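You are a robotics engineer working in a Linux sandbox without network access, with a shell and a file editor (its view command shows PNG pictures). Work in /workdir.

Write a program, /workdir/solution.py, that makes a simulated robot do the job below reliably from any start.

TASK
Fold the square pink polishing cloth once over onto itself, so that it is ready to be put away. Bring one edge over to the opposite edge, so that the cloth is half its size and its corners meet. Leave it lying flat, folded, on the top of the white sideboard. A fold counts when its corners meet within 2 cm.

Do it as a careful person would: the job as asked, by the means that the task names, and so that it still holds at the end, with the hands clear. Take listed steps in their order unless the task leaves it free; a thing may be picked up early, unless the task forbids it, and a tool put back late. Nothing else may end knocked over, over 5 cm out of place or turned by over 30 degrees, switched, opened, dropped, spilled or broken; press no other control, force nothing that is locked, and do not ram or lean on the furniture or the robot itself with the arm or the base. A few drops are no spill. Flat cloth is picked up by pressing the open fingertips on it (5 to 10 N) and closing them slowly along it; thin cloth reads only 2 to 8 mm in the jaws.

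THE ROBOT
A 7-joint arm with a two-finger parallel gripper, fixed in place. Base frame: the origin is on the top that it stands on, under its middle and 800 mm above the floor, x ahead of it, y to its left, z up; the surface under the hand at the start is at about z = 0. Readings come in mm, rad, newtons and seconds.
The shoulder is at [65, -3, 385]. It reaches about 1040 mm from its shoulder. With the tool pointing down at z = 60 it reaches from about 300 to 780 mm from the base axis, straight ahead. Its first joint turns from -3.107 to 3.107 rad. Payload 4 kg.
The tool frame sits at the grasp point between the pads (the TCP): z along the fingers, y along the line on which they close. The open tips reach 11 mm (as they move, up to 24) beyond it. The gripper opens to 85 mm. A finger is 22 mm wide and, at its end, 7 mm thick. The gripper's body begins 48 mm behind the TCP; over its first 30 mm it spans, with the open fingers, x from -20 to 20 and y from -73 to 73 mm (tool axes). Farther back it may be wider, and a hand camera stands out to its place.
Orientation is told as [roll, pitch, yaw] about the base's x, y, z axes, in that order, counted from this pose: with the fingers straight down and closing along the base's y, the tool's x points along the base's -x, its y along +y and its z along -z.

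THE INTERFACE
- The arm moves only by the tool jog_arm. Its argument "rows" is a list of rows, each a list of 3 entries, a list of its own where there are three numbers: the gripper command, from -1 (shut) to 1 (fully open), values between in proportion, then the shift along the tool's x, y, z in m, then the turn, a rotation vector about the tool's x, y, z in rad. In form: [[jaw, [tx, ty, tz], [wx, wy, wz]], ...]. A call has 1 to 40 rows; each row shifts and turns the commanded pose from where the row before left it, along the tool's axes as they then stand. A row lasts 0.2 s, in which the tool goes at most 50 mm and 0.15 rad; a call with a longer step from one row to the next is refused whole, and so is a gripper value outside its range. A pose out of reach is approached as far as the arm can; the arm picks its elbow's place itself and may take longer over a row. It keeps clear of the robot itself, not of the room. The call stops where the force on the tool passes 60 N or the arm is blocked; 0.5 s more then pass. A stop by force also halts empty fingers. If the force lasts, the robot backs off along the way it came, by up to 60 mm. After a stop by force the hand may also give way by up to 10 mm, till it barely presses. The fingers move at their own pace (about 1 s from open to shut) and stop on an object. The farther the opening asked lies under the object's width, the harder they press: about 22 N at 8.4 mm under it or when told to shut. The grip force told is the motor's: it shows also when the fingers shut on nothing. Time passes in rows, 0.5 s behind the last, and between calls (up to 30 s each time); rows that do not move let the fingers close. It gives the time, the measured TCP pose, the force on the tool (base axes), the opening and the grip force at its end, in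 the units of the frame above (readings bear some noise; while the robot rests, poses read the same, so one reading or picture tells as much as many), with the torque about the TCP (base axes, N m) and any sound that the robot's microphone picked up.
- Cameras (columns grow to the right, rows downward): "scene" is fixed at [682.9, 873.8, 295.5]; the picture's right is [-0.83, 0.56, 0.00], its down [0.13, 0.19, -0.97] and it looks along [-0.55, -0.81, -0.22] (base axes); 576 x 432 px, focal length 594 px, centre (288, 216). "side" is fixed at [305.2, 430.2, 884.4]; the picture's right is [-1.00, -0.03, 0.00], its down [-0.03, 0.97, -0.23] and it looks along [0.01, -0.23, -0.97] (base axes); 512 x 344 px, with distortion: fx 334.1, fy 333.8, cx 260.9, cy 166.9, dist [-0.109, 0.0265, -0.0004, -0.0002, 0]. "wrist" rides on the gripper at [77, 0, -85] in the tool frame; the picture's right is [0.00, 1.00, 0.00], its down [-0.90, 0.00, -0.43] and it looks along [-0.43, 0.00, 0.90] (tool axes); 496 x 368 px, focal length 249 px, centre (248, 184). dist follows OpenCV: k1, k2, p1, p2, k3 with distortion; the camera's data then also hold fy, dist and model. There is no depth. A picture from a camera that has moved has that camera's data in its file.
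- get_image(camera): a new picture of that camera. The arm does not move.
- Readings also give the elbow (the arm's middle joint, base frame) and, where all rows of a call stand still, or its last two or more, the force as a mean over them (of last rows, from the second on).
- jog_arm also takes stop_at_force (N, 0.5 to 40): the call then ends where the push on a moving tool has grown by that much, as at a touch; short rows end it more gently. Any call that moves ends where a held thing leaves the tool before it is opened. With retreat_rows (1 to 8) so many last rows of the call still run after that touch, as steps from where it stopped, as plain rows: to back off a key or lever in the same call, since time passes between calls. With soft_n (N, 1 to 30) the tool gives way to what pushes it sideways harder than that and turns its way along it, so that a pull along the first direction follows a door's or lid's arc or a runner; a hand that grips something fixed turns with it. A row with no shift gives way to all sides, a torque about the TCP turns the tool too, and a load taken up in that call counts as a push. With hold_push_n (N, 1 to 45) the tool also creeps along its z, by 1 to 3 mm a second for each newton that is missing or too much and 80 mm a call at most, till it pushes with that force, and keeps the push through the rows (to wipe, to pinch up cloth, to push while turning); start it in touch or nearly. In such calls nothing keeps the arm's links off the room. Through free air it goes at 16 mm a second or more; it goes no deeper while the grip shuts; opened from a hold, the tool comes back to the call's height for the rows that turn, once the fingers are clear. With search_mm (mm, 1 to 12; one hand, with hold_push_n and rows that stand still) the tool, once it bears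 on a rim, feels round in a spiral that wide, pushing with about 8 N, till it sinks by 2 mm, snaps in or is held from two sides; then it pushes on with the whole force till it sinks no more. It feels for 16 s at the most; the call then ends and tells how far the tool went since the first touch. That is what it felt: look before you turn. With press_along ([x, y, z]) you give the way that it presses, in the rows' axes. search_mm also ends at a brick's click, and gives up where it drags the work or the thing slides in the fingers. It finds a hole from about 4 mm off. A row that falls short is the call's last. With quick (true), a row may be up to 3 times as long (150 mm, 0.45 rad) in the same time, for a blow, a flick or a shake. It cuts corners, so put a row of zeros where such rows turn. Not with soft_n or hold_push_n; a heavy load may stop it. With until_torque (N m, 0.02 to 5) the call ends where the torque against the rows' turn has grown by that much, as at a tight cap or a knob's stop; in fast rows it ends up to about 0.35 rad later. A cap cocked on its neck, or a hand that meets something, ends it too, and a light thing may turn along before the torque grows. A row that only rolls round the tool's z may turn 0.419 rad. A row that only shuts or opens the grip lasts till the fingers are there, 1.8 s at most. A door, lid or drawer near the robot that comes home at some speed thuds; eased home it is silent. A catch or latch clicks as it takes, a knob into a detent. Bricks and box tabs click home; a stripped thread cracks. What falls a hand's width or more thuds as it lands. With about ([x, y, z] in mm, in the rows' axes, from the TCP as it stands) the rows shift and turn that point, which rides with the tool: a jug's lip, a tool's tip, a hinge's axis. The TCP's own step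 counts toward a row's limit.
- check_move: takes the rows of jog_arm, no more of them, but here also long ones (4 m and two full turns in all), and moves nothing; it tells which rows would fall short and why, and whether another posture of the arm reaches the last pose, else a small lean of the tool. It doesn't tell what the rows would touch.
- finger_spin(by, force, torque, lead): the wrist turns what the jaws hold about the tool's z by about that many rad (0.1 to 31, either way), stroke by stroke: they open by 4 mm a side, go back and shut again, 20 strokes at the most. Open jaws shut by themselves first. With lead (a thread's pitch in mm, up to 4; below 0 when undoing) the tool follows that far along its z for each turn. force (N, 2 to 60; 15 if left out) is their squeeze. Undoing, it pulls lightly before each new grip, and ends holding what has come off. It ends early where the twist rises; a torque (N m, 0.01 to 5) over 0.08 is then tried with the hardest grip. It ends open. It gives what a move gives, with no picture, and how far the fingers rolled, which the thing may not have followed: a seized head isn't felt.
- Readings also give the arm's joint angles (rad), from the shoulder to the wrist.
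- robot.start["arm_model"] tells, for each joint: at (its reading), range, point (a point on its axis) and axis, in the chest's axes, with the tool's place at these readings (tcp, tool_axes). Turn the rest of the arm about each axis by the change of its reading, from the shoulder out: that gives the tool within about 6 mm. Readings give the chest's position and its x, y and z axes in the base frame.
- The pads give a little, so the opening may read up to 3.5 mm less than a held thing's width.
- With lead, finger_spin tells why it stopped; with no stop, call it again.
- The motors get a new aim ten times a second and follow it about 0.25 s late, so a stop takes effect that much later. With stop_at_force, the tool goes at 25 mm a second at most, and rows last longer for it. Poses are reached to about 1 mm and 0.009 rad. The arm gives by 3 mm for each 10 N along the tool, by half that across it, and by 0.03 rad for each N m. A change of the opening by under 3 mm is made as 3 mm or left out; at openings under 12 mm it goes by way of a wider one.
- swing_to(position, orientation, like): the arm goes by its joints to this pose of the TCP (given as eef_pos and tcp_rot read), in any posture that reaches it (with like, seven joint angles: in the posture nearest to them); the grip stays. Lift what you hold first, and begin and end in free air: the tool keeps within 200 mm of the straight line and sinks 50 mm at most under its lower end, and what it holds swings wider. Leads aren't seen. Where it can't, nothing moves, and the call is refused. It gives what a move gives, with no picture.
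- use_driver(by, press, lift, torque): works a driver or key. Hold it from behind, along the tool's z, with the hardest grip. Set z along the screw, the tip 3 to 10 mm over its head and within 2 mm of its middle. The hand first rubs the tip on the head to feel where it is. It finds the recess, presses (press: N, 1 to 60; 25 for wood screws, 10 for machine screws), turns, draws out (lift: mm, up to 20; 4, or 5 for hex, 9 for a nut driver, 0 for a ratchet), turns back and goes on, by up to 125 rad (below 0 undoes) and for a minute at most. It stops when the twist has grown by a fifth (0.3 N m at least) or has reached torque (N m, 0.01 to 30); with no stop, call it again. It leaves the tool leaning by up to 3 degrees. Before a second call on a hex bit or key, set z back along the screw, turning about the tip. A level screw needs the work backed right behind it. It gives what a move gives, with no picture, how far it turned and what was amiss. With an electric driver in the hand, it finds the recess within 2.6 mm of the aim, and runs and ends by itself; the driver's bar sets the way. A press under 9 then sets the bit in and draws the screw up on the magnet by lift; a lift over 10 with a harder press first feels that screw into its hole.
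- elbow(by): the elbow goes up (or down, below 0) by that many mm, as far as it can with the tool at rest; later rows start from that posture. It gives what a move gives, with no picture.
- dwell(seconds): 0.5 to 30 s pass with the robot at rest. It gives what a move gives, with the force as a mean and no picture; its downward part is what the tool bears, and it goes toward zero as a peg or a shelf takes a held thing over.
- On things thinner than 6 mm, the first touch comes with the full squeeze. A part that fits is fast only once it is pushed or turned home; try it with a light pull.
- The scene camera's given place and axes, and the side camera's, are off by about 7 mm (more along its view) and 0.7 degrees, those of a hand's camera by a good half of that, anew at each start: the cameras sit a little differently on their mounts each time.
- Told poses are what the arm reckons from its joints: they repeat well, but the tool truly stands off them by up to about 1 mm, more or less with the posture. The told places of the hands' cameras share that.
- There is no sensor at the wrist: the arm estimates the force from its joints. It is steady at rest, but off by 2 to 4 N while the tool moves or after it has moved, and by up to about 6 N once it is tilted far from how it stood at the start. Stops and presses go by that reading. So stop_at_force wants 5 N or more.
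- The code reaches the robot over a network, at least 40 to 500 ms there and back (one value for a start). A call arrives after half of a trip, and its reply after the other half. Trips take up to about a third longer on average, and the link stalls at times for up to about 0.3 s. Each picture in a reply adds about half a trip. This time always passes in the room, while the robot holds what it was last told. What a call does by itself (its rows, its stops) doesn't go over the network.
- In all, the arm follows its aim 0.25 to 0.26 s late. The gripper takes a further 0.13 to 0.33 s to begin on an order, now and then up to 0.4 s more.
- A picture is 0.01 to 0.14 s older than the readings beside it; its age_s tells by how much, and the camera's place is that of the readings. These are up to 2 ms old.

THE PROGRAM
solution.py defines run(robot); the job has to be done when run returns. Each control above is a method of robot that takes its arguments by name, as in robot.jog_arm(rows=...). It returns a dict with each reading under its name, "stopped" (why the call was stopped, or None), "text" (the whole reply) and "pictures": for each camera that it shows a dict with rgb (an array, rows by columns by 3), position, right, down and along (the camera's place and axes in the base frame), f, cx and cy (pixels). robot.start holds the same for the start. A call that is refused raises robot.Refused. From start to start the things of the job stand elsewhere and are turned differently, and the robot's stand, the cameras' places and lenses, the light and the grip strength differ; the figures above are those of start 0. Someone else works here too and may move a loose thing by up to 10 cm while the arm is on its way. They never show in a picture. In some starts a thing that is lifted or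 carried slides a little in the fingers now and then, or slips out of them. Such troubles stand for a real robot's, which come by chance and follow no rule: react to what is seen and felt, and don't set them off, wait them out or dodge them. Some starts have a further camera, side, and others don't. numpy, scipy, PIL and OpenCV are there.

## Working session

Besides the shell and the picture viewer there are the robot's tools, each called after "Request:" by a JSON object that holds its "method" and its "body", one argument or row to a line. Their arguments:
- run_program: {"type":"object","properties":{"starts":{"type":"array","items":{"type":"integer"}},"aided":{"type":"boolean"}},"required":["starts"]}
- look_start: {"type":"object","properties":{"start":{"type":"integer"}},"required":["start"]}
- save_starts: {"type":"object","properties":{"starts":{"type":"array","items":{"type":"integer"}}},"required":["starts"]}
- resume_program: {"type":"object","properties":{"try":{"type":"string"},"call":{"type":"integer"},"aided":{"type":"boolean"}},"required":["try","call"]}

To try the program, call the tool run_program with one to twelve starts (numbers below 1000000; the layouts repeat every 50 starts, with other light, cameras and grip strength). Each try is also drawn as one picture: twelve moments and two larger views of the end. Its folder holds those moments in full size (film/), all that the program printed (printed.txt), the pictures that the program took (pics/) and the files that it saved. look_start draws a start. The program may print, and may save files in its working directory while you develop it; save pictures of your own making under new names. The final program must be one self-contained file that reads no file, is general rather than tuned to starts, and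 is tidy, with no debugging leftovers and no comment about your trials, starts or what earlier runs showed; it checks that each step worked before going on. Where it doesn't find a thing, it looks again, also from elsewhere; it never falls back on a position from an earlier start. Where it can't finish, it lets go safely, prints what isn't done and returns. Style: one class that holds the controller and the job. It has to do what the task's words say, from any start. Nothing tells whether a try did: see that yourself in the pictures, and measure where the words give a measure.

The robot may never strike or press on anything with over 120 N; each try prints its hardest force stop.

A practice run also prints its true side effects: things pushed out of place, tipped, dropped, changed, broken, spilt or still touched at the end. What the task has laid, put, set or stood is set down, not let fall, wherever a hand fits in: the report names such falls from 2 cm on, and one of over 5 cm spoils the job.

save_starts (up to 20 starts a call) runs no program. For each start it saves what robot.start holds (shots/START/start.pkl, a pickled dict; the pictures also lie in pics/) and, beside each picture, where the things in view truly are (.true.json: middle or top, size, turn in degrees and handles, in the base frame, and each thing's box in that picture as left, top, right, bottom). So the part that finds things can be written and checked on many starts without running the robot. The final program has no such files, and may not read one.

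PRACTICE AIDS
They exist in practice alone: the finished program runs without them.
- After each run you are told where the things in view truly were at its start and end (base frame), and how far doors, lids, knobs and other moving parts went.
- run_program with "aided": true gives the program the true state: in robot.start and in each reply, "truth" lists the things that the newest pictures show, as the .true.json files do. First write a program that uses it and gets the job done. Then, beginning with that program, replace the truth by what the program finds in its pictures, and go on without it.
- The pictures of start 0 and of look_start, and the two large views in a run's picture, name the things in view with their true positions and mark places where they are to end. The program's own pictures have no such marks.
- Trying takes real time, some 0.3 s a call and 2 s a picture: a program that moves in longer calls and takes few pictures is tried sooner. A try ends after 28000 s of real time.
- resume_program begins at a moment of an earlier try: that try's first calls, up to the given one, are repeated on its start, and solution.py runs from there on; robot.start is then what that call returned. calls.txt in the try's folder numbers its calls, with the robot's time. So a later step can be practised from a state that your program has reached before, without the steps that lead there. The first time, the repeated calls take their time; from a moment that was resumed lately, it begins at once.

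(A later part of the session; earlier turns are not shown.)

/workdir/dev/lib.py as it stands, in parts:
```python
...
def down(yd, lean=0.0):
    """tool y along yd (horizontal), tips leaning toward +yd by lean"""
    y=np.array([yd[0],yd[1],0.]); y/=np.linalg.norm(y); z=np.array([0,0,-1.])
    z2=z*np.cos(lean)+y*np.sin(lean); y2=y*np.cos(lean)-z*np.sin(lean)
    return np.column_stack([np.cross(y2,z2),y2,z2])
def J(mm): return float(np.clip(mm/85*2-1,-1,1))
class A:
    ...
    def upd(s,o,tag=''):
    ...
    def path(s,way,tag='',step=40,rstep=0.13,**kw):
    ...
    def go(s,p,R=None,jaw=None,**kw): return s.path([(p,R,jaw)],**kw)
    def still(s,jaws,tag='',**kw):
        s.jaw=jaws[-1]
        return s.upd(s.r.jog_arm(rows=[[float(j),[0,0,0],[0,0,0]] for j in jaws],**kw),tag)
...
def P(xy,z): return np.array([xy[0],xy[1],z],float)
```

Request:
{"method": "run_program", "body": {
  "starts": [15],
  "aided": true
}}

```text
start 15: the program ran to its end; ended at 32 s after 37 calls; force stops 0; side effects: none; picture: runs/003_start15/film.png
truly, at the start (base frame, mm): polishing cloth middle [403.0, 273.0, 1.0], its own corners [[396.0, 448.0, 1.0], [233.0, 274.0, 1.0], [408.0, 107.0, 1.0], [571.0, 282.0, 1.0]], 100% lying open; sideboard top top [370.0, 266.0, 0.0], turned -135.0 degrees; top right findings cabinet drawer middle [664.0, 403.0, 248.0], slid to 0.0 (shut 0.0, open 125.0); second right findings cabinet drawer middle [664.0, 403.0, 175.0], slid to 0.0 (shut 0.0, open 125.0); third right findings cabinet drawer middle [664.0, 403.0, 102.0], slid to 0.0 (shut 0.0, open 125.0); bottom right findings cabinet drawer middle [664.0, 403.0, 29.0], slid to 0.0 (shut 0.0, open 125.0); top third findings cabinet drawer middle [733.0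, 472.0, 248.0], slid to 0.0 (shut 0.0, open 125.0); second third findings cabinet drawer middle [733.0, 472.0, 175.0], slid to 0.0 (shut 0.0, open 125.0); third third findings cabinet drawer middle [733.0, 472.0, 102.0], slid to 0.0 (shut 0.0, open 125.0); bottom third findings cabinet drawer middle [733.0, 472.0, 29.0], slid to 0.0 (shut 0.0, open 125.0); top sideboard drawer middle [324.0, 313.0, -170.0], slid to 0.0 (shut 0.0, open 308.0)
truly, at the end (base frame, mm): polishing cloth middle [442.0, 318.0, 5.0], its own corners [[375.0, 431.0, 1.0], [398.0, 305.0, 10.0], [442.0, 274.0, 6.0], [552.0, 268.0, 1.0]], 39% lying open; sideboard top top [370.0, 266.0, 0.0], turned -135.0 degrees; top right findings cabinet drawer middle [664.0, 403.0, 248.0], slid to 0.0 (shut 0.0, open 125.0); second right findings cabinet drawer middle [664.0, 403.0, 175.0], slid to 0.0 (shut 0.0, open 125.0); third right findings cabinet drawer middle [664.0, 403.0, 102.0], slid to 0.0 (shut 0.0, open 125.0); bottom right findings cabinet drawer middle [664.0, 403.0, 29.0], slid to 0.0 (shut 0.0, open 125.0); top third findings cabinet drawer middle [733.0, 472.0, 248.0], slid to 0.0 (shut 0.0, open 125.0); second third findings cabinet drawer middle [733.0, 472.0, 175.0], slid to 0.0 (shut 0.0, open 125.0); top sideboard drawer middle [324.0, 313.0, -170.0], slid to 0.0 (shut 0.0, open 308.0); third third findings cabinet drawer middle [733.0, 472.0, 102.0], slid to 0.0 (shut 0.0, open 125.0); bottom third findings cabinet drawer middle [733.0, 472.0, 29.0], slid to 0.0 (shut 0.0, open 125.0)
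truly, parts that move: top right findings cabinet drawer slides from 0 (shut) to 125 (open) mm: 0 at the start, 0 to 0 on the way, 0 at the end; second right findings cabinet drawer slides from 0 (shut) to 125 (open) mm: 0 at the start, 0 to 0 on the way, 0 at the end; third right findings cabinet drawer slides from 0 (shut) to 125 (open) mm: 0 at the start, 0 to 0 on the way, 0 at the end; bottom right findings cabinet drawer slides from 0 (shut) to 125 (open) mm: 0 at the start, 0 to 0 on the way, 0 at the end; top third findings cabinet drawer slides from 0 (shut) to 125 (open) mm: 0 at the start, 0 to 0 on the way, 0 at the end; second third findings cabinet drawer slides from 0 (shut) to 125 (open) mm: 0 at the start, 0 to 0 on the way, 0 at the end; third third findings cabinet drawer slides from 0 (shut) to 125 (open) mm: 0 at the start, 0 to 0 on the way, 0 at the end; bottom third findings cabinet drawer slides from 0 (shut) to 125 (open) mm: 0 at the start, 0 to 0 on the way, 0 at the end
9
eef_pos: [338.5, 209.8, 23.7]
tcp_rot: [-0.002, 0.002, -0.749]
force: [1.2, 2.1, 6.4]
mean force: [1.21, 1.76, 6.03]
ft_torque: [-0.38, -0.04, -0.14]
width: 40.0
grasp_force: 0.5
joint angles: [0.627, 0.899, -0.019, 2.18, 0.218, 0.066, 1.536]
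elbow: [329.9, 189.1, 647.0]
joints allow a turn about the tool's z of: [6.109, -2.618]
chest position: [0.1, 0.0, 384.8]
chest axes: [[1.0, 0.0, 0.0001], [0.0, 1.0, 0.0], [-0.0001, 0.0, 1.0]]
close t 13.1 p [338.1, 209.1, 25.3] rot [-0.005, 0.0, -0.751] F [0.4, 1.8, 5.0] w 2.1 g 19.5 stop None []
clock: 13.1
eef_pos: [338.1, 209.1, 25.3]
tcp_rot: [-0.005, 0.0, -0.751]
force: [0.4, 1.8, 5.0]
mean force: [0.39, 1.7, 7.19]
ft_torque: [-0.52, -0.04, -0.2]
width: 2.1
grasp_force: 19.5
joint angles: [0.628, 0.895, -0.019, 2.178, 0.22, 0.077, 1.532]
elbow: [329.2, 188.1, 648.0]
joints allow a turn about the tool's z of: [6.109, -2.618]
chest position: [0.1, 0.0, 384.8]
chest axes: [[1.0, 0.0, 0.0001], [0.0, 1.0, 0.0], [-0.0001, 0.0, 1.0]]
   truth [[380, 432, 1], [228, 248, 1], [387, 100, 1], [556, 267, 1]] 18.0 0.95 []
lift t 14.8 p [338.7, 208.9, 52.7] rot [0.001, -0.002, -0.75] F [0.4, 2.3, -1.6] w 2.1 g 19.5 stop None []
   truth [[376, 429, 1], [235, 236, 1], [378, 107, 1], [552, 264, 1]] 44.0 0.9 []
arc t 17.4 p [370.8, 245.2, 105.2] rot [0.003, -0.002, -0.75] F [0.7, 1.4, -0.7] w 2.1 g 19.8 stop None []
   truth [[377, 430, 1], [347, 237, 1], [372, 206, 4], [552, 263, 1]] 97.0 0.66 []
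arc t 20.0 p [415.3, 291.8, 114.1] rot [0.002, 0.007, -0.751] F [-0.7, 0.7, -1.8] w 2.1 g 19.0 stop None []
   truth [[377, 431, 1], [385, 280, 12], [404, 262, 13], [552, 263, 1]] 106.0 0.48 []
arc t 22.5 p [454.7, 334.7, 84.7] rot [-0.001, -0.002, -0.751] F [0.6, 1.1, 0.4] w 2.1 g 19.8 stop None []
   truth [[378, 431, 1], [396, 298, 12], [430, 263, 7], [552, 263, 1]] 76.0 0.38 []
arc t 25.2 p [469.1, 349.5, 29.4] rot [-0.001, 0.0, -0.751] F [0.0, 1.8, 3.2] w 2.1 g 19.8 stop None []
   truth [[376, 431, 1], [398, 305, 10], [442, 274, 6], [552, 268, 1]] 27.0 0.39 []
open t 28.0 p [469.2, 349.6, 29.7] rot [-0.001, 0.0, -0.751] F [0.0, 2.0, 2.9] w 40.0 g 0.1 stop None []
   truth [[375, 431, 1], [398, 305, 10], [442, 273, 6], [552, 268, 1]] 29.0 0.39 []
 t 29.9 p [470.3, 350.0, 100.4] rot [0.0, 0.0, -0.751] F [0.6, 1.9, -0.7] w 40.0 g 0.0 stop None []
 t 31.6 p [371.6, 333.8, 230.1] rot [0.004, -0.002, -0.752] F [1.8, 1.8, 0.3] w 84.8 g 0.2 stop None []
   truth [[375, 431, 1], [398, 305, 10], [442, 274, 6], [552, 268, 1]] 28.0 0.39 []
```

View /workdir/runs/003_start15/film.png

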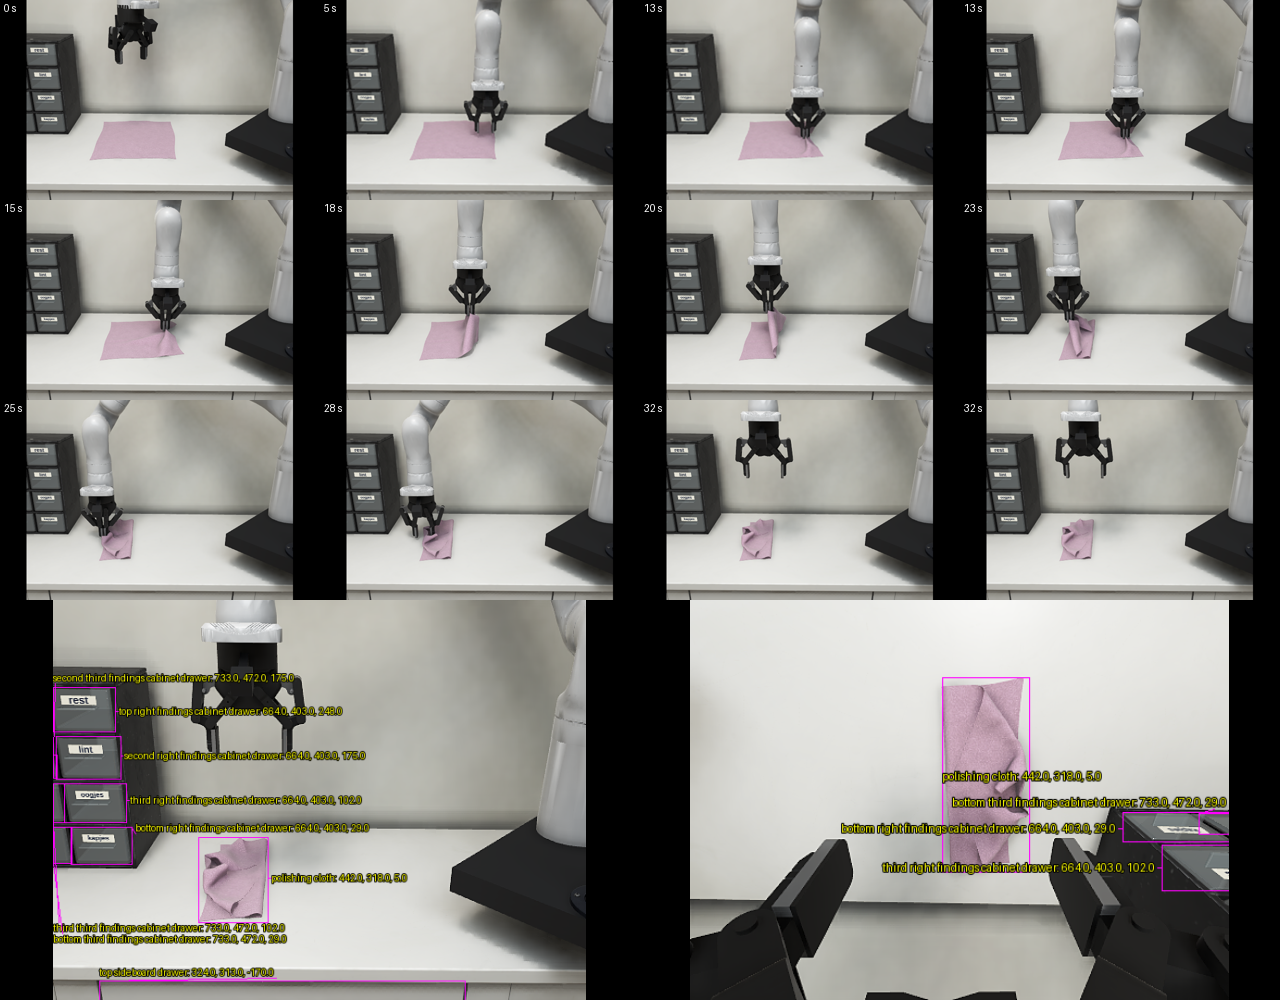

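```bash
cd /workdir; ls runs/003_start15 runs/003_start15/pics runs/003_start15/film | grep -v json | tr '\n' ' '; grep -E "^(look|above|touch|press|close| t)" runs/003_start15/printed.txt; cat > dev/mont.py <<'E'
import sys,glob,cv2,numpy as np,os
# mont.py run cams [cols] [from] [to]
run=glob.glob(f'/workdir/runs/{sys.argv[1]}*')[0]; cams=sys.argv[2].split(','); cols=int(sys.argv[3]) if len(sys.argv)>3 else 4
lo=int(sys.argv[4]) if len(sys.argv)>4 else 0; hi=int(sys.argv[5]) if len(sys.argv)>5 else 9999
fs=[f for f in sorted(glob.glob(run+'/pics/*.png')) if any(c in os.path.basename(f) for c in cams) and lo<=int(os.path.basename(f).split('_')[0])<=hi]
W=int(os.environ.get('W',400));H=W*3//4
ims=[]
for f in fs:
    im=cv2.imread(f)
    if 'scene' in f and os.environ.get('CROP'):
        x,y,w=map(int,os.environ['CROP'].split(',')); im=im[y:y+w*3//4,x:x+w]
    im=cv2.resize(im,(W,H),interpolation=cv2.INTER_AREA if im.shape[1]>W else cv2.INTER_CUBIC); cv2.putText(im,os.path.basename(f)[:-4],(3,14),0,0.45,(0,255,255),1); ims.append(im)
while len(ims)%cols: ims.append(np.zeros_like(ims[0]))
cv2.imwrite('/workdir/pics/m.png',np.vstack([np.hstack(ims[i:i+cols]) for i in range(0,len(ims),cols)]))
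E
CROP=100,150,300 python3 dev/mont.py 003 wrist,scene 4
```

```text
runs/003_start15: calls.txt film film.png pics printed.txt solution.py  runs/003_start15/film: 00_0s.png 01_5s.png 02_13s.png 03_13s.png 04_15s.png 05_18s.png 06_20s.png 07_23s.png 08_25s.png 09_28s.png 10_32s.png 11_32s.png  runs/003_start15/pics: 000_scene.png 000_side.png 000_wrist.png 002_wrist.png 006_wrist.png 011_wrist.png 012_scene.png 014_wrist.png 015_scene.png 017_wrist.png 018_scene.png 019_side.png 021_wrist.png 022_scene.png 023_side.png 025_wrist.png 026_scene.png 027_side.png 029_wrist.png 030_scene.png 031_side.png 033_wrist.png 034_scene.png 037_wrist.png 038_scene.png 039_side.png look t 1.8 p [344.5, 304.2, 230.4] rot [0.002, -0.002, -0.756] F [1.7, 0.8, -0.2] w 85.3 g 0.1 stop None []
above t 3.9 p [337.8, 208.7, 44.9] rot [-0.002, 0.002, -0.749] F [1.7, 3.0, 2.5] w 39.5 g 0.0 stop None []
 t 5.1 p [337.8, 209.1, 45.2] rot [0.0, 0.002, -0.749] F [1.6, 3.1, 2.5] w 39.5 g 0.0 stop None []
touch t 7.3 p [338.6, 209.8, 23.8] rot [-0.002, 0.002, -0.749] F [1.2, 1.2, 2.4] w 40.0 g 0.4 stop stopped in row 8: the force on the tool changed by as much as was asked; the commanded pose now lies on the row's line, as far along as the tool got []
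press t 8.9 p [338.5, 209.8, 23.7] rot [-0.002, 0.002, -0.749] F [1.2, 2.1, 6.4] w 40.0 g 0.5 stop None []
close t 13.1 p [338.1, 209.1, 25.3] rot [-0.005, 0.0, -0.751] F [0.4, 1.8, 5.0] w 2.1 g 19.5 stop None []
 t 29.9 p [470.3, 350.0, 100.4] rot [0.0, 0.0, -0.751] F [0.6, 1.9, -0.7] w 40.0 g 0.0 stop None []
 t 31.6 p [371.6, 333.8, 230.1] rot [0.004, -0.002, -0.752] F [1.8, 1.8, 0.3] w 84.8 g 0.2 stop None []
```

View /workdir/pics/m.png

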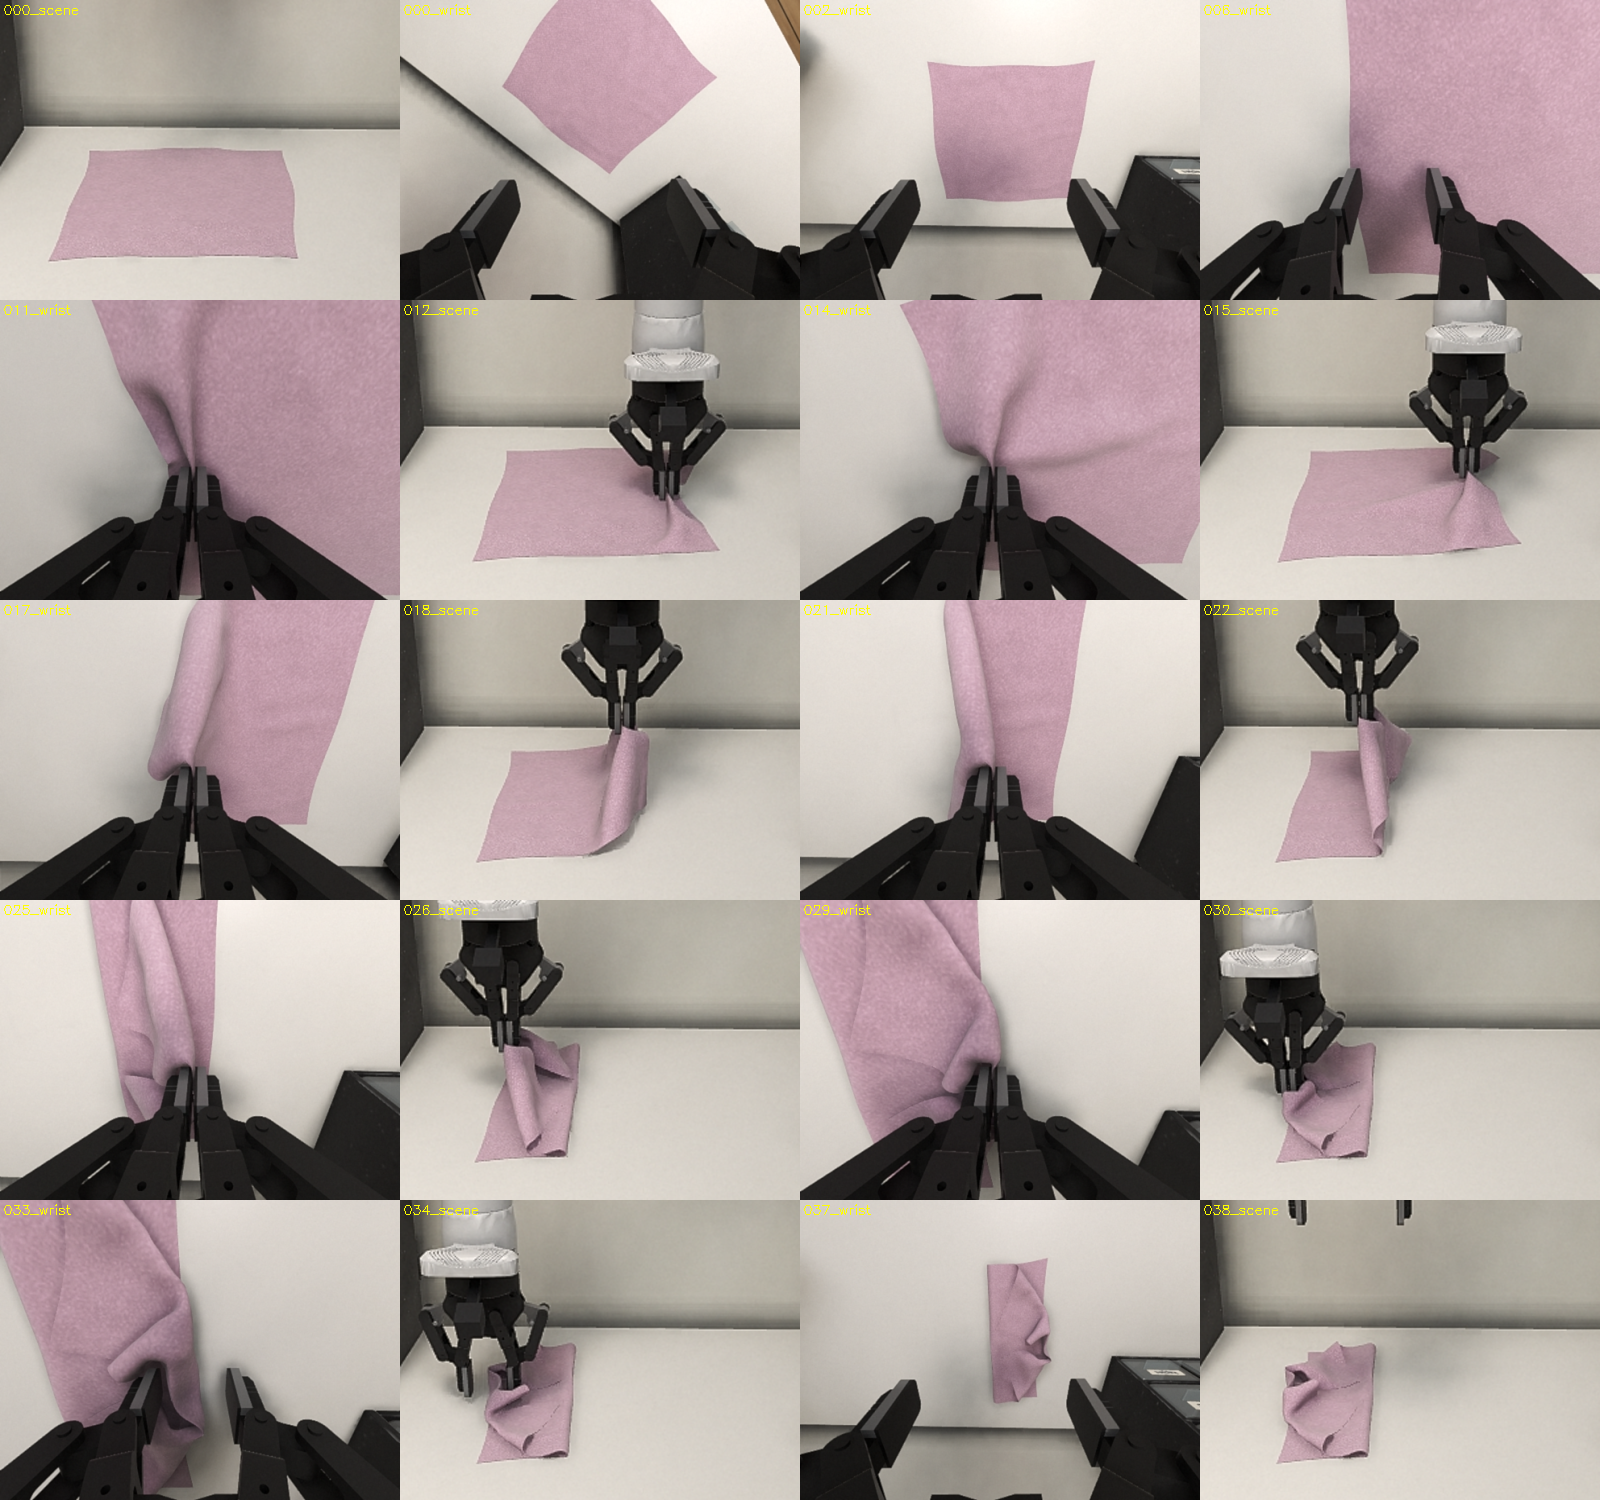

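```bash
cd /workdir; cat >> dev/lib.py <<'E'
def unit(v): v=np.array(v,float); return v/np.linalg.norm(v)
def rot2(v,a): return np.array([v[0]*np.cos(a)-v[1]*np.sin(a),v[0]*np.sin(a)+v[1]*np.cos(a)])
class B(A):
    def frame(s):
        C=np.array(s.truth['own_corners'])[:,:2]; s.c=C.mean(0)
        o=np.argsort(C@[1,1]); near=sorted(o[:2],key=lambda i:C[i]@[-1,1]); far=sorted(o[2:],key=lambda i:C[i]@[-1,1])
        s.idx=dict(nw=near[0],nf=near[1],fw=far[0],ff=far[1])
        s.u=unit(C[far].mean(0)-C[near].mean(0)); s.v=np.array([-s.u[1],s.u[0]])
    def cor(s,n): return np.array(s.truth['own_corners'][s.idx[n]][:2],float)
    def loc(s,p): return np.array([(p[:2]-s.c)@s.u,(p[:2]-s.c)@s.v])
    def W(s,a,b): return s.c+a*s.u+b*s.v
    def D(s,a,b): return unit(a*s.u+b*s.v)
    def pic(s,*cams):
        for c in cams: o=s.upd(s.r.get_image(camera=c),'pic')
        if hasattr(s,'idx'):
            print('   ',{n:[*s.loc(s.cor(n)).round().astype(int).tolist(),int(s.truth['own_corners'][i][2])] for n,i in s.idx.items()},'top',s.truth['top_z'],'open',s.truth['lies_open'],'gap %.0f %.0f'%(np.linalg.norm(s.cor('nw')-s.cor('fw')),np.linalg.norm(s.cor('nf')-s.cor('ff'))))
        return o
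    def look(s,jaw=1.0):
        s.path([(P(s.p,max(s.p[2],90)),None),(P(s.W(0,10),200),down(s.u),jaw)],tag='look'); s.pic('wrist','scene')
    def pinch(s,g,d,W,f=6,n=8,lean=0):
        R=down(d,lean)
        s.path([(P(g,70),R,J(W)),(P(g,36),R)],tag='above'); s.still([J(W)]*2)
        s.go(P(g,0),R,tag='touch',step=4,stop_at_force=5)
        s.still([J(W)]*3+list(np.linspace(J(W),-1,n))+[-1]*3,tag='close',hold_push_n=f)
        s.z0=s.p[2]
E
cat > dev/e2.py <<'E'
def carry(a,g,e,d0,d1,h,lean=0,zend=6,npic=3,bulge=(0,0)):
    a0=np.arctan2(d0[1],d0[0]); da=(np.arctan2(d1[1],d1[0])-a0+np.pi)%(2*np.pi)-np.pi
    ths=np.linspace(0,np.pi,19)[1:]
    for seg in np.array_split(ths,npic):
        way=[]
        for t in seg:
            f=(1-np.cos(t))/2
            way.append((P(g+(e-g)*f+np.array(bulge)*np.sin(t),a.z0+zend*f+h*np.sin(t)),down(rot2([1,0],a0+da*f),lean*f)))
        a.path(way,tag='arc',step=14); a.pic('wrist','scene')
def run(robot):
    a=B(robot); a.frame(); u,v=a.u,a.v
    W=30
    A0=a.cor('nw'); d=a.D(1,1); g=A0+d*12
    a.pinch(g,d,W); a.pic('wrist','scene')
    d1=a.D(1,-1)
    carry(a,g,a.cor('fw')-d1*12,d,d1,85)
    a.still([J(30)]*4,tag='open'); a.pic('wrist','scene'); a.look()
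E
cat dev/lib.py dev/e2.py > solution.py
```

```text
(no output)
```

Request:
{"method": "run_program", "body": {
  "starts": [15],
  "aided": true
}}

```text
start 15: the program ran to its end; ended at 28 s after 21 calls; force stops 0; side effects: none; picture: runs/004_start15/film.png
truly, at the start (base frame, mm): polishing cloth middle [403.0, 273.0, 1.0], its own corners [[396.0, 448.0, 1.0], [233.0, 274.0, 1.0], [408.0, 107.0, 1.0], [571.0, 282.0, 1.0]], 100% lying open; sideboard top top [370.0, 266.0, 0.0], turned -135.0 degrees; top right findings cabinet drawer middle [664.0, 403.0, 248.0], slid to 0.0 (shut 0.0, open 125.0); second right findings cabinet drawer middle [664.0, 403.0, 175.0], slid to 0.0 (shut 0.0, open 125.0); third right findings cabinet drawer middle [664.0, 403.0, 102.0], slid to 0.0 (shut 0.0, open 125.0); bottom right findings cabinet drawer middle [664.0, 403.0, 29.0], slid to 0.0 (shut 0.0, open 125.0); top third findings cabinet drawer middle [733.0, 472.0, 248.0], slid to 0.0 (shut 0.0, open 125.0); second third findings cabinet drawer middle [733.0, 472.0, 175.0], slid to 0.0 (shut 0.0, open 125.0); third third findings cabinet drawer middle [733.0, 472.0, 102.0], slid to 0.0 (shut 0.0, open 125.0); bottom third findings cabinet drawer middle [733.0, 472.0, 29.0], slid to 0.0 (shut 0.0, open 125.0); top sideboard drawer middle [324.0, 313.0, -170.0], slid to 0.0 (shut 0.0, open 308.0)
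truly, at the end (base frame, mm): polishing cloth middle [464.0, 284.0, 2.0], its own corners [[373.0, 406.0, 1.0], [341.0, 324.0, 1.0], [573.0, 276.0, 7.0], [603.0, 332.0, 1.0]], 66% lying open; sideboard top top [370.0, 266.0, 0.0], turned -135.0 degrees; second right findings cabinet drawer middle [664.0, 403.0, 175.0], slid to 0.0 (shut 0.0, open 125.0); top right findings cabinet drawer middle [664.0, 403.0, 248.0], slid to 0.0 (shut 0.0, open 125.0); third right findings cabinet drawer middle [664.0, 403.0, 102.0], slid to 0.0 (shut 0.0, open 125.0); bottom right findings cabinet drawer middle [664.0, 403.0, 29.0], slid to 0.0 (shut 0.0, open 125.0); top sideboard drawer middle [324.0, 313.0, -170.0], slid to 0.0 (shut 0.0, open 308.0); second third findings cabinet drawer middle [733.0, 472.0, 175.0], slid to 0.0 (shut 0.0, open 125.0); top third findings cabinet drawer middle [733.0, 472.0, 248.0], slid to 0.0 (shut 0.0, open 125.0); third third findings cabinet drawer middle [733.0, 472.0, 102.0], slid to 0.0 (shut 0.0, open 125.0); bottom third findings cabinet drawer middle [733.0, 472.0, 29.0], slid to 0.0 (shut 0.0, open 125.0)
truly, parts that move: top right findings cabinet drawer slides from 0 (shut) to 125 (open) mm: 0 at the start, 0 to 0 on the way, 0 at the end; second right findings cabinet drawer slides from 0 (shut) to 125 (open) mm: 0 at the start, 0 to 0 on the way, 0 at the end; third right findings cabinet drawer slides from 0 (shut) to 125 (open) mm: 0 at the start, 0 to 0 on the way, 0 at the end; bottom right findings cabinet drawer slides from 0 (shut) to 125 (open) mm: 0 at the start, 0 to 0 on the way, 0 at the end; top third findings cabinet drawer slides from 0 (shut) to 125 (open) mm: 0 at the start, 0 to 0 on the way, 0 at the end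; second third findings cabinet drawer slides from 0 (shut) to 125 (open) mm: 0 at the start, 0 to 0 on the way, 0 at the end; third third findings cabinet drawer slides from 0 (shut) to 125 (open) mm: 0 at the start, 0 to 0 on the way, 0 at the end; bottom third findings cabinet drawer slides from 0 (shut) to 125 (open) mm: 0 at the start, 0 to 0 on the way, 0 at the end
start t 0.0 p [432.2, 259.8, 251.8] rot [0.0, 0.0, 0.0] F [0.0, 0.0, 0.0] w 85.3 g 0.0 stop None ['scene', 'wrist', 'side']
above t 2.1 p [407.2, 118.4, 35.8] rot [0.002, 0.002, 0.033] F [0.3, 0.8, 0.8] w 29.6 g 0.1 stop None []
 t 3.1 p [407.7, 118.8, 35.9] rot [0.002, -0.002, 0.035] F [0.4, 1.3, 0.8] w 29.6 g 0.1 stop None []
touch t 4.6 p [407.6, 118.7, 24.7] rot [0.003, -0.002, 0.035] F [2.4, 3.0, 1.9] w 29.6 g 0.1 stop stopped in row 5: the force on the tool changed by as much as was asked; the commanded pose now lies on the row's line, as far along as the tool got []
close t 13.6 p [408.7, 119.4, 25.2] rot [0.0, -0.002, 0.033] F [2.3, 3.1, 5.1] w 2.1 g 7.4 stop None []
    {'nw': [-113, -112, 9], 'nf': [-128, 111, 1], 'fw': [108, -132, 1], 'ff': [111, 110, 1]} top 9.0 open 1.0 gap 222 238
arc t 16.9 p [444.6, 156.4, 98.1] rot [0.002, 0.0, -0.352] F [-0.9, 2.0, -0.5] w 1.6 g 6.8 stop None []
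    {'nw': [-60, -112, 81], 'nf': [-141, 78, 1], 'fw': [127, -128, 1], 'ff': [96, 112, 1]} top 81.0 open 0.93 gap 188 239
arc t 20.2 p [523.2, 228.7, 102.1] rot [-0.009, 0.0, -1.15] F [-0.2, 1.0, -0.9] w 1.6 g 6.9 stop None []
    {'nw': [47, -120, 86], 'nf': [-49, 61, 1], 'fw': [168, -113, 1], 'ff': [76, 111, 1]} top 86.0 open 0.72 gap 121 134
arc t 23.4 p [559.6, 266.2, 31.6] rot [0.003, 0.0, -1.538] F [0.8, 2.3, 0.4] w 1.6 g 6.8 stop None []
    {'nw': [101, -122, 15], 'nf': [-10, 73, 2], 'fw': [176, -111, 1], 'ff': [75, 109, 1]} top 24.0 open 0.65 gap 76 92
open t 25.5 p [560.4, 267.1, 31.6] rot [0.003, 0.0, -1.538] F [0.5, 1.5, -0.7] w 29.6 g 0.1 stop None []
    {'nw': [115, -126, 7], 'nf': [-8, 76, 1], 'fw': [177, -110, 1], 'ff': [74, 109, 1]} top 14.0 open 0.66 gap 64 88
look t 28.1 p [393.4, 283.7, 200.1] rot [0.001, -0.007, -0.743] F [2.2, 0.1, -0.2] w 85.3 g 0.1 stop None []
    {'nw': [115, -126, 7], 'nf': [-8, 76, 1], 'fw': [177, -110, 1], 'ff': [74, 109, 1]} top 14.0 open 0.66 gap 64 88
```

```bash
cd /workdir; CROP=100,150,300 python3 dev/mont.py 004 wrist,scene 4 1
```

```text
(no output)
```

View /workdir/pics/m.png

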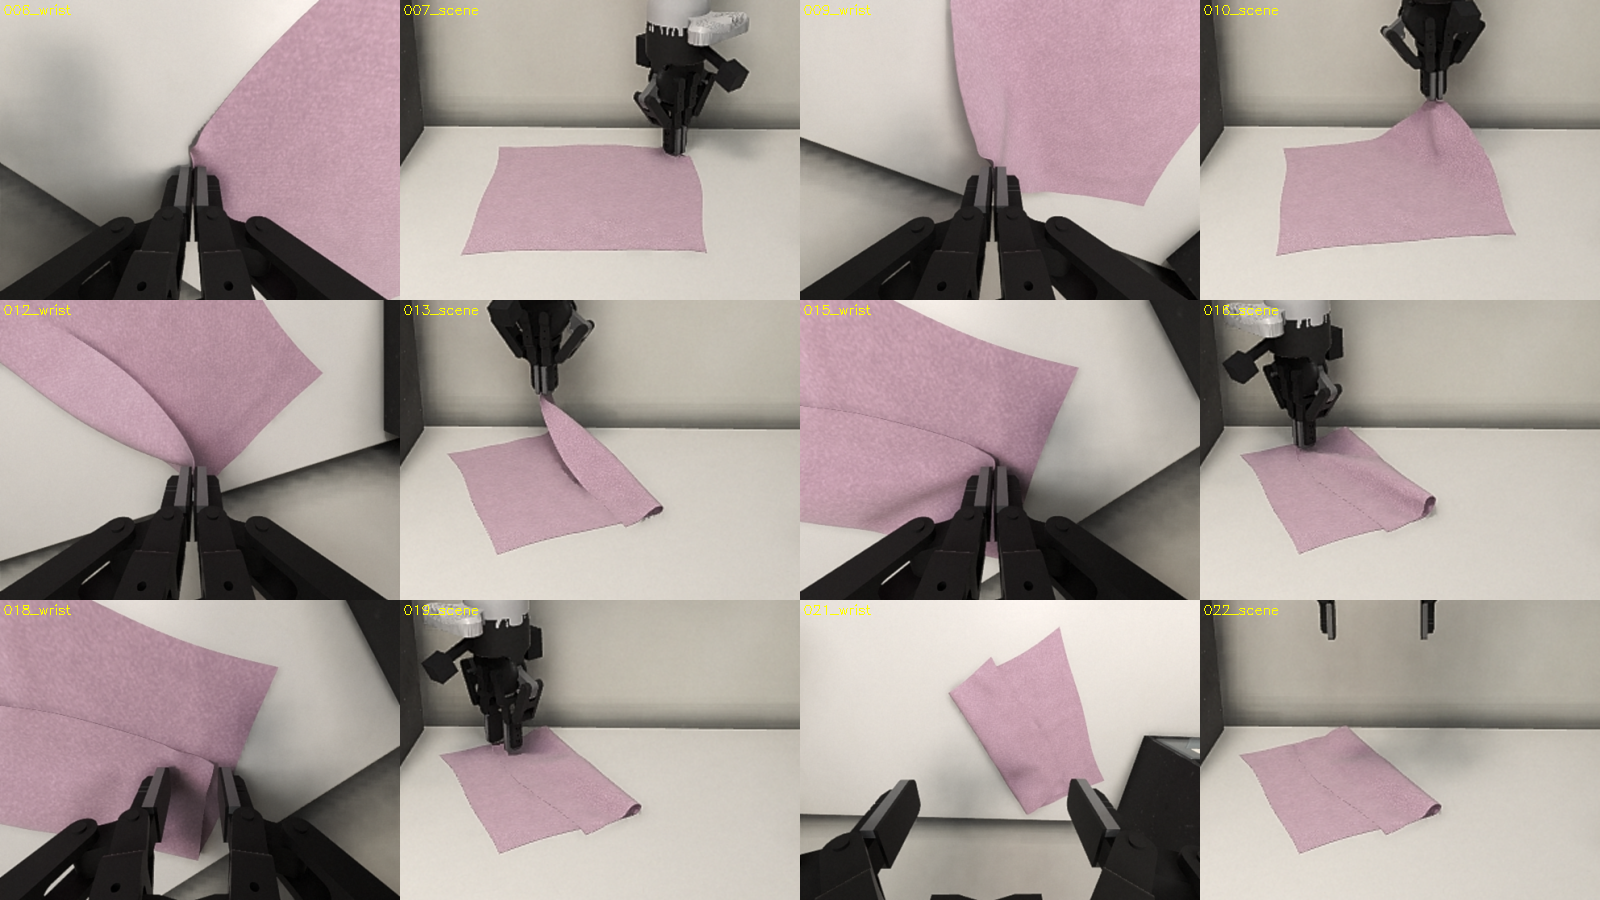

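```bash
cd /workdir; cat > dev/e3.py <<'E'
def run(robot):
    a=B(robot); a.frame(); u,v=a.u,a.v
    W=30
    A0=a.cor('nf'); d=a.D(1,-1); g=A0+d*12
    a.pinch(g,d,W); a.pic('wrist','scene')
    # remaining, inward, height, closing angle (deg, from fold dir toward outside)
    plan=[(200,15,45,-35),(160,20,65,-20),(120,20,70,0),(85,18,60,15),(55,14,45,30),(30,11,28,40),(15,9,15,45),(9,9,6,45),(9,9,6,45)]
    for rem,inw,h,ang in plan:
        T=a.cor('ff'); out=unit(T-a.cor('fw')); f=np.array([out[1],-out[0]])
        q=T-f*rem-out*inw
        a.go(P(q,a.z0+h),down(rot2(f,np.radians(ang))),step=10,tag='c'); a.pic('wrist','scene')
    a.still([J(30)]*4,tag='open'); a.pic('wrist','scene'); a.look()
E
cat dev/lib.py dev/e3.py > solution.py
```

```text
(no output)
```

Request:
{"method": "run_program", "body": {
  "starts": [15],
  "aided": true
}}

```text
start 15: the program ran to its end; ended at 37 s after 39 calls; force stops 1, the hardest at 60 N; side effects: findings drawer8 is still touched; picture: runs/005_start15/film.png
truly, at the start (base frame, mm): polishing cloth middle [403.0, 273.0, 1.0], its own corners [[396.0, 448.0, 1.0], [233.0, 274.0, 1.0], [408.0, 107.0, 1.0], [571.0, 282.0, 1.0]], 100% lying open; sideboard top top [370.0, 266.0, 0.0], turned -135.0 degrees; top right findings cabinet drawer middle [664.0, 403.0, 248.0], slid to 0.0 (shut 0.0, open 125.0); second right findings cabinet drawer middle [664.0, 403.0, 175.0], slid to 0.0 (shut 0.0, open 125.0); third right findings cabinet drawer middle [664.0, 403.0, 102.0], slid to 0.0 (shut 0.0, open 125.0); bottom right findings cabinet drawer middle [664.0, 403.0, 29.0], slid to 0.0 (shut 0.0, open 125.0); top third findings cabinet drawer middle [733.0, 472.0, 248.0], slid to 0.0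 (shut 0.0, open 125.0); second third findings cabinet drawer middle [733.0, 472.0, 175.0], slid to 0.0 (shut 0.0, open 125.0); third third findings cabinet drawer middle [733.0, 472.0, 102.0], slid to 0.0 (shut 0.0, open 125.0); bottom third findings cabinet drawer middle [733.0, 472.0, 29.0], slid to 0.0 (shut 0.0, open 125.0); top sideboard drawer middle [324.0, 313.0, -170.0], slid to 0.0 (shut 0.0, open 308.0)
truly, at the end (base frame, mm): polishing cloth middle [507.0, 410.0, 6.0], its own corners [[617.0, 471.0, 1.0], [583.0, 500.0, 6.0], [471.0, 318.0, 2.0], [492.0, 271.0, 1.0]], 48% lying open; sideboard top top [370.0, 266.0, 0.0], turned -135.0 degrees; third right findings cabinet drawer middle [664.0, 403.0, 102.0], slid to 0.0 (shut 0.0, open 125.0); bottom right findings cabinet drawer middle [664.0, 403.0, 29.0], slid to 0.0 (shut 0.0, open 125.0); second right findings cabinet drawer middle [664.0, 403.0, 175.0], slid to -0.0 (shut 0.0, open 125.0); third third findings cabinet drawer middle [733.0, 472.0, 102.0], slid to 0.0 (shut 0.0, open 125.0); top right findings cabinet drawer middle [664.0, 403.0, 248.0], slid to -0.0 (shut 0.0, open 125.0); bottom third findings cabinet drawer middle [733.0, 472.0, 29.0], slid to 0.0 (shut 0.0, open 125.0); second third findings cabinet drawer middle [733.0, 472.0, 175.0], slid to 0.0 (shut 0.0, open 125.0); top third findings cabinet drawer middle [733.0, 472.0, 248.0], slid to 0.0 (shut 0.0, open 125.0); third second findings cabinet drawer middle [801.0, 540.0, 102.0], slid to 0.0 (shut 0.0, open 125.0); bottom second findings cabinet drawer middle [801.0, 540.0, 29.0], slid to 0.0 (shut 0.0, open 125.0); second second findings cabinet drawer middle [801.0, 540.0, 175.0], slid to 0.0 (shut 0.0, open 125.0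); top second findings cabinet drawer middle [801.0, 540.0, 248.0], slid to 0.0 (shut 0.0, open 125.0); top sideboard drawer middle [324.0, 313.0, -170.0], slid to 0.0 (shut 0.0, open 308.0); third left findings cabinet drawer middle [870.0, 609.0, 102.0], slid to 0.0 (shut 0.0, open 125.0)
truly, parts that move: top right findings cabinet drawer slides from 0 (shut) to 125 (open) mm: 0 at the start, 0 to 0 on the way, -0 at the end; second right findings cabinet drawer slides from 0 (shut) to 125 (open) mm: 0 at the start, 0 to 0 on the way, -0 at the end; third right findings cabinet drawer slides from 0 (shut) to 125 (open) mm: 0 at the start, 0 to 0 on the way, 0 at the end; bottom right findings cabinet drawer slides from 0 (shut) to 125 (open) mm: 0 at the start, 0 to 0 on the way, 0 at the end; top third findings cabinet drawer slides from 0 (shut) to 125 (open) mm: 0 at the start, 0 to 0 on the way, 0 at the end; second third findings cabinet drawer slides from 0 (shut) to 125 (open) mm: 0 at the start, 0 to 0 on the way, 0 at the end; third third findings cabinet drawer slides from 0 (shut) to 125 (open) mm: 0 at the start, 0 to 0 on the way, 0 at the end; bottom third findings cabinet drawer slides from 0 (shut) to 125 (open) mm: 0 at the start, 0 to 0 on the way, 0 at the end
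0 open 0.99 gap 239 214
c t 15.1 p [284.3, 334.2, 90.9] rot [0.005, 0.0, -1.202] F [-1.2, 1.6, -1.6] w 1.6 g 30.7 stop None []
    {'nw': [-146, -46, 1], 'nf': [-40, 124, 66], 'fw': [83, -113, 1], 'ff': [153, 118, 1]} top 79.0 open 0.93 gap 239 193
c t 17.6 p [325.5, 393.2, 94.0] rot [-0.002, 0.002, -1.042] F [0.8, 1.2, -0.3] w 1.6 g 30.7 stop None []
    {'nw': [-139, 17, 1], 'nf': [32, 134, 69], 'fw': [64, -110, 1], 'ff': [194, 93, 1]} top 82.0 open 0.87 gap 239 167
c t 20.2 p [388.2, 443.8, 85.0] rot [-0.005, 0.0, -1.052] F [-0.3, 0.8, -1.5] w 1.6 g 30.9 stop None []
    {'nw': [-56, -4, 3], 'nf': [112, 122, 61], 'fw': [52, -103, 1], 'ff': [225, 65, 1]} top 73.0 open 0.74 gap 146 127
c t 22.9 p [453.2, 472.2, 70.8] rot [0.007, 0.003, -1.028] F [0.9, 2.0, -0.1] w 1.6 g 30.2 stop None []
    {'nw': [-11, -7, 3], 'nf': [177, 94, 46], 'fw': [46, -93, 1], 'ff': [255, 28, 1]} top 59.0 open 0.69 gap 102 103
c t 25.3 p [525.4, 478.6, 53.9] rot [-0.002, 0.003, -1.1] F [-1.2, 1.9, 2.0] w 1.6 g 30.7 stop None []
    {'nw': [22, -14, 3], 'nf': [230, 47, 29], 'fw': [47, -85, 1], 'ff': [278, -16, 1]} top 42.0 open 0.63 gap 75 78
c t 27.6 p [569.8, 482.5, 41.4] rot [0.056, -0.042, -1.26] F [-25.7, 10.8, 4.0] w 1.6 g 31.1 stop None []
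    {'nw': [48, -28, 3], 'nf': [265, 15, 17], 'fw': [51, -81, 1], 'ff': [280, -21, 1]} top 32.0 open 0.51 gap 53 39
c t 29.7 p [580.0, 503.9, 44.9] rot [0.021, 0.038, -1.337] F [-1.8, 2.2, 0.4] w 1.6 g 31.0 stop stopped in row 4: the arm was blocked (hand on something outside); the commanded pose is now the measured one []
    {'nw': [77, -23, 2], 'nf': [288, 25, 21], 'fw': [57, -70, 1], 'ff': [288, -25, 1]} top 34.0 open 0.47 gap 51 50
c t 31.6 p [586.6, 494.6, 39.2] rot [0.059, -0.065, -1.337] F [-24.6, 25.9, 9.4] w 1.6 g 30.9 stop None []
    {'nw': [77, -23, 2], 'nf': [284, 10, 15], 'fw': [57, -70, 1], 'ff': [288, -25, 1]} top 28.0 open 0.45 gap 51 36
open t 34.1 p [586.6, 494.8, 39.2] rot [0.059, -0.063, -1.339] F [-24.2, 25.9, 8.4] w 29.6 g 0.0 stop None []
    {'nw': [77, -23, 2], 'nf': [286, 19, 6], 'fw': [57, -70, 1], 'ff': [288, -25, 1]} top 28.0 open 0.48 gap 51 45
look t 36.1 p [540.9, 437.5, 100.2] rot [-0.03, -0.018, -1.134] F [-10.8, -3.4, 8.4] w 49.9 g 0.1 stop stopped in row 5: the force on the tool passed its limit at 60 N (the readings are from after the stop); the commanded pose is now the measured one []
    {'nw': [77, -23, 2], 'nf': [286, 19, 6], 'fw': [57, -70, 1], 'ff': [288, -25, 1]} top 28.0 open 0.48 gap 51 45
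```

```bash
cd /workdir; W=330 CROP=100,150,300 python3 dev/mont.py 005 wrist,scene 6 1
```

```text
(no output)
```

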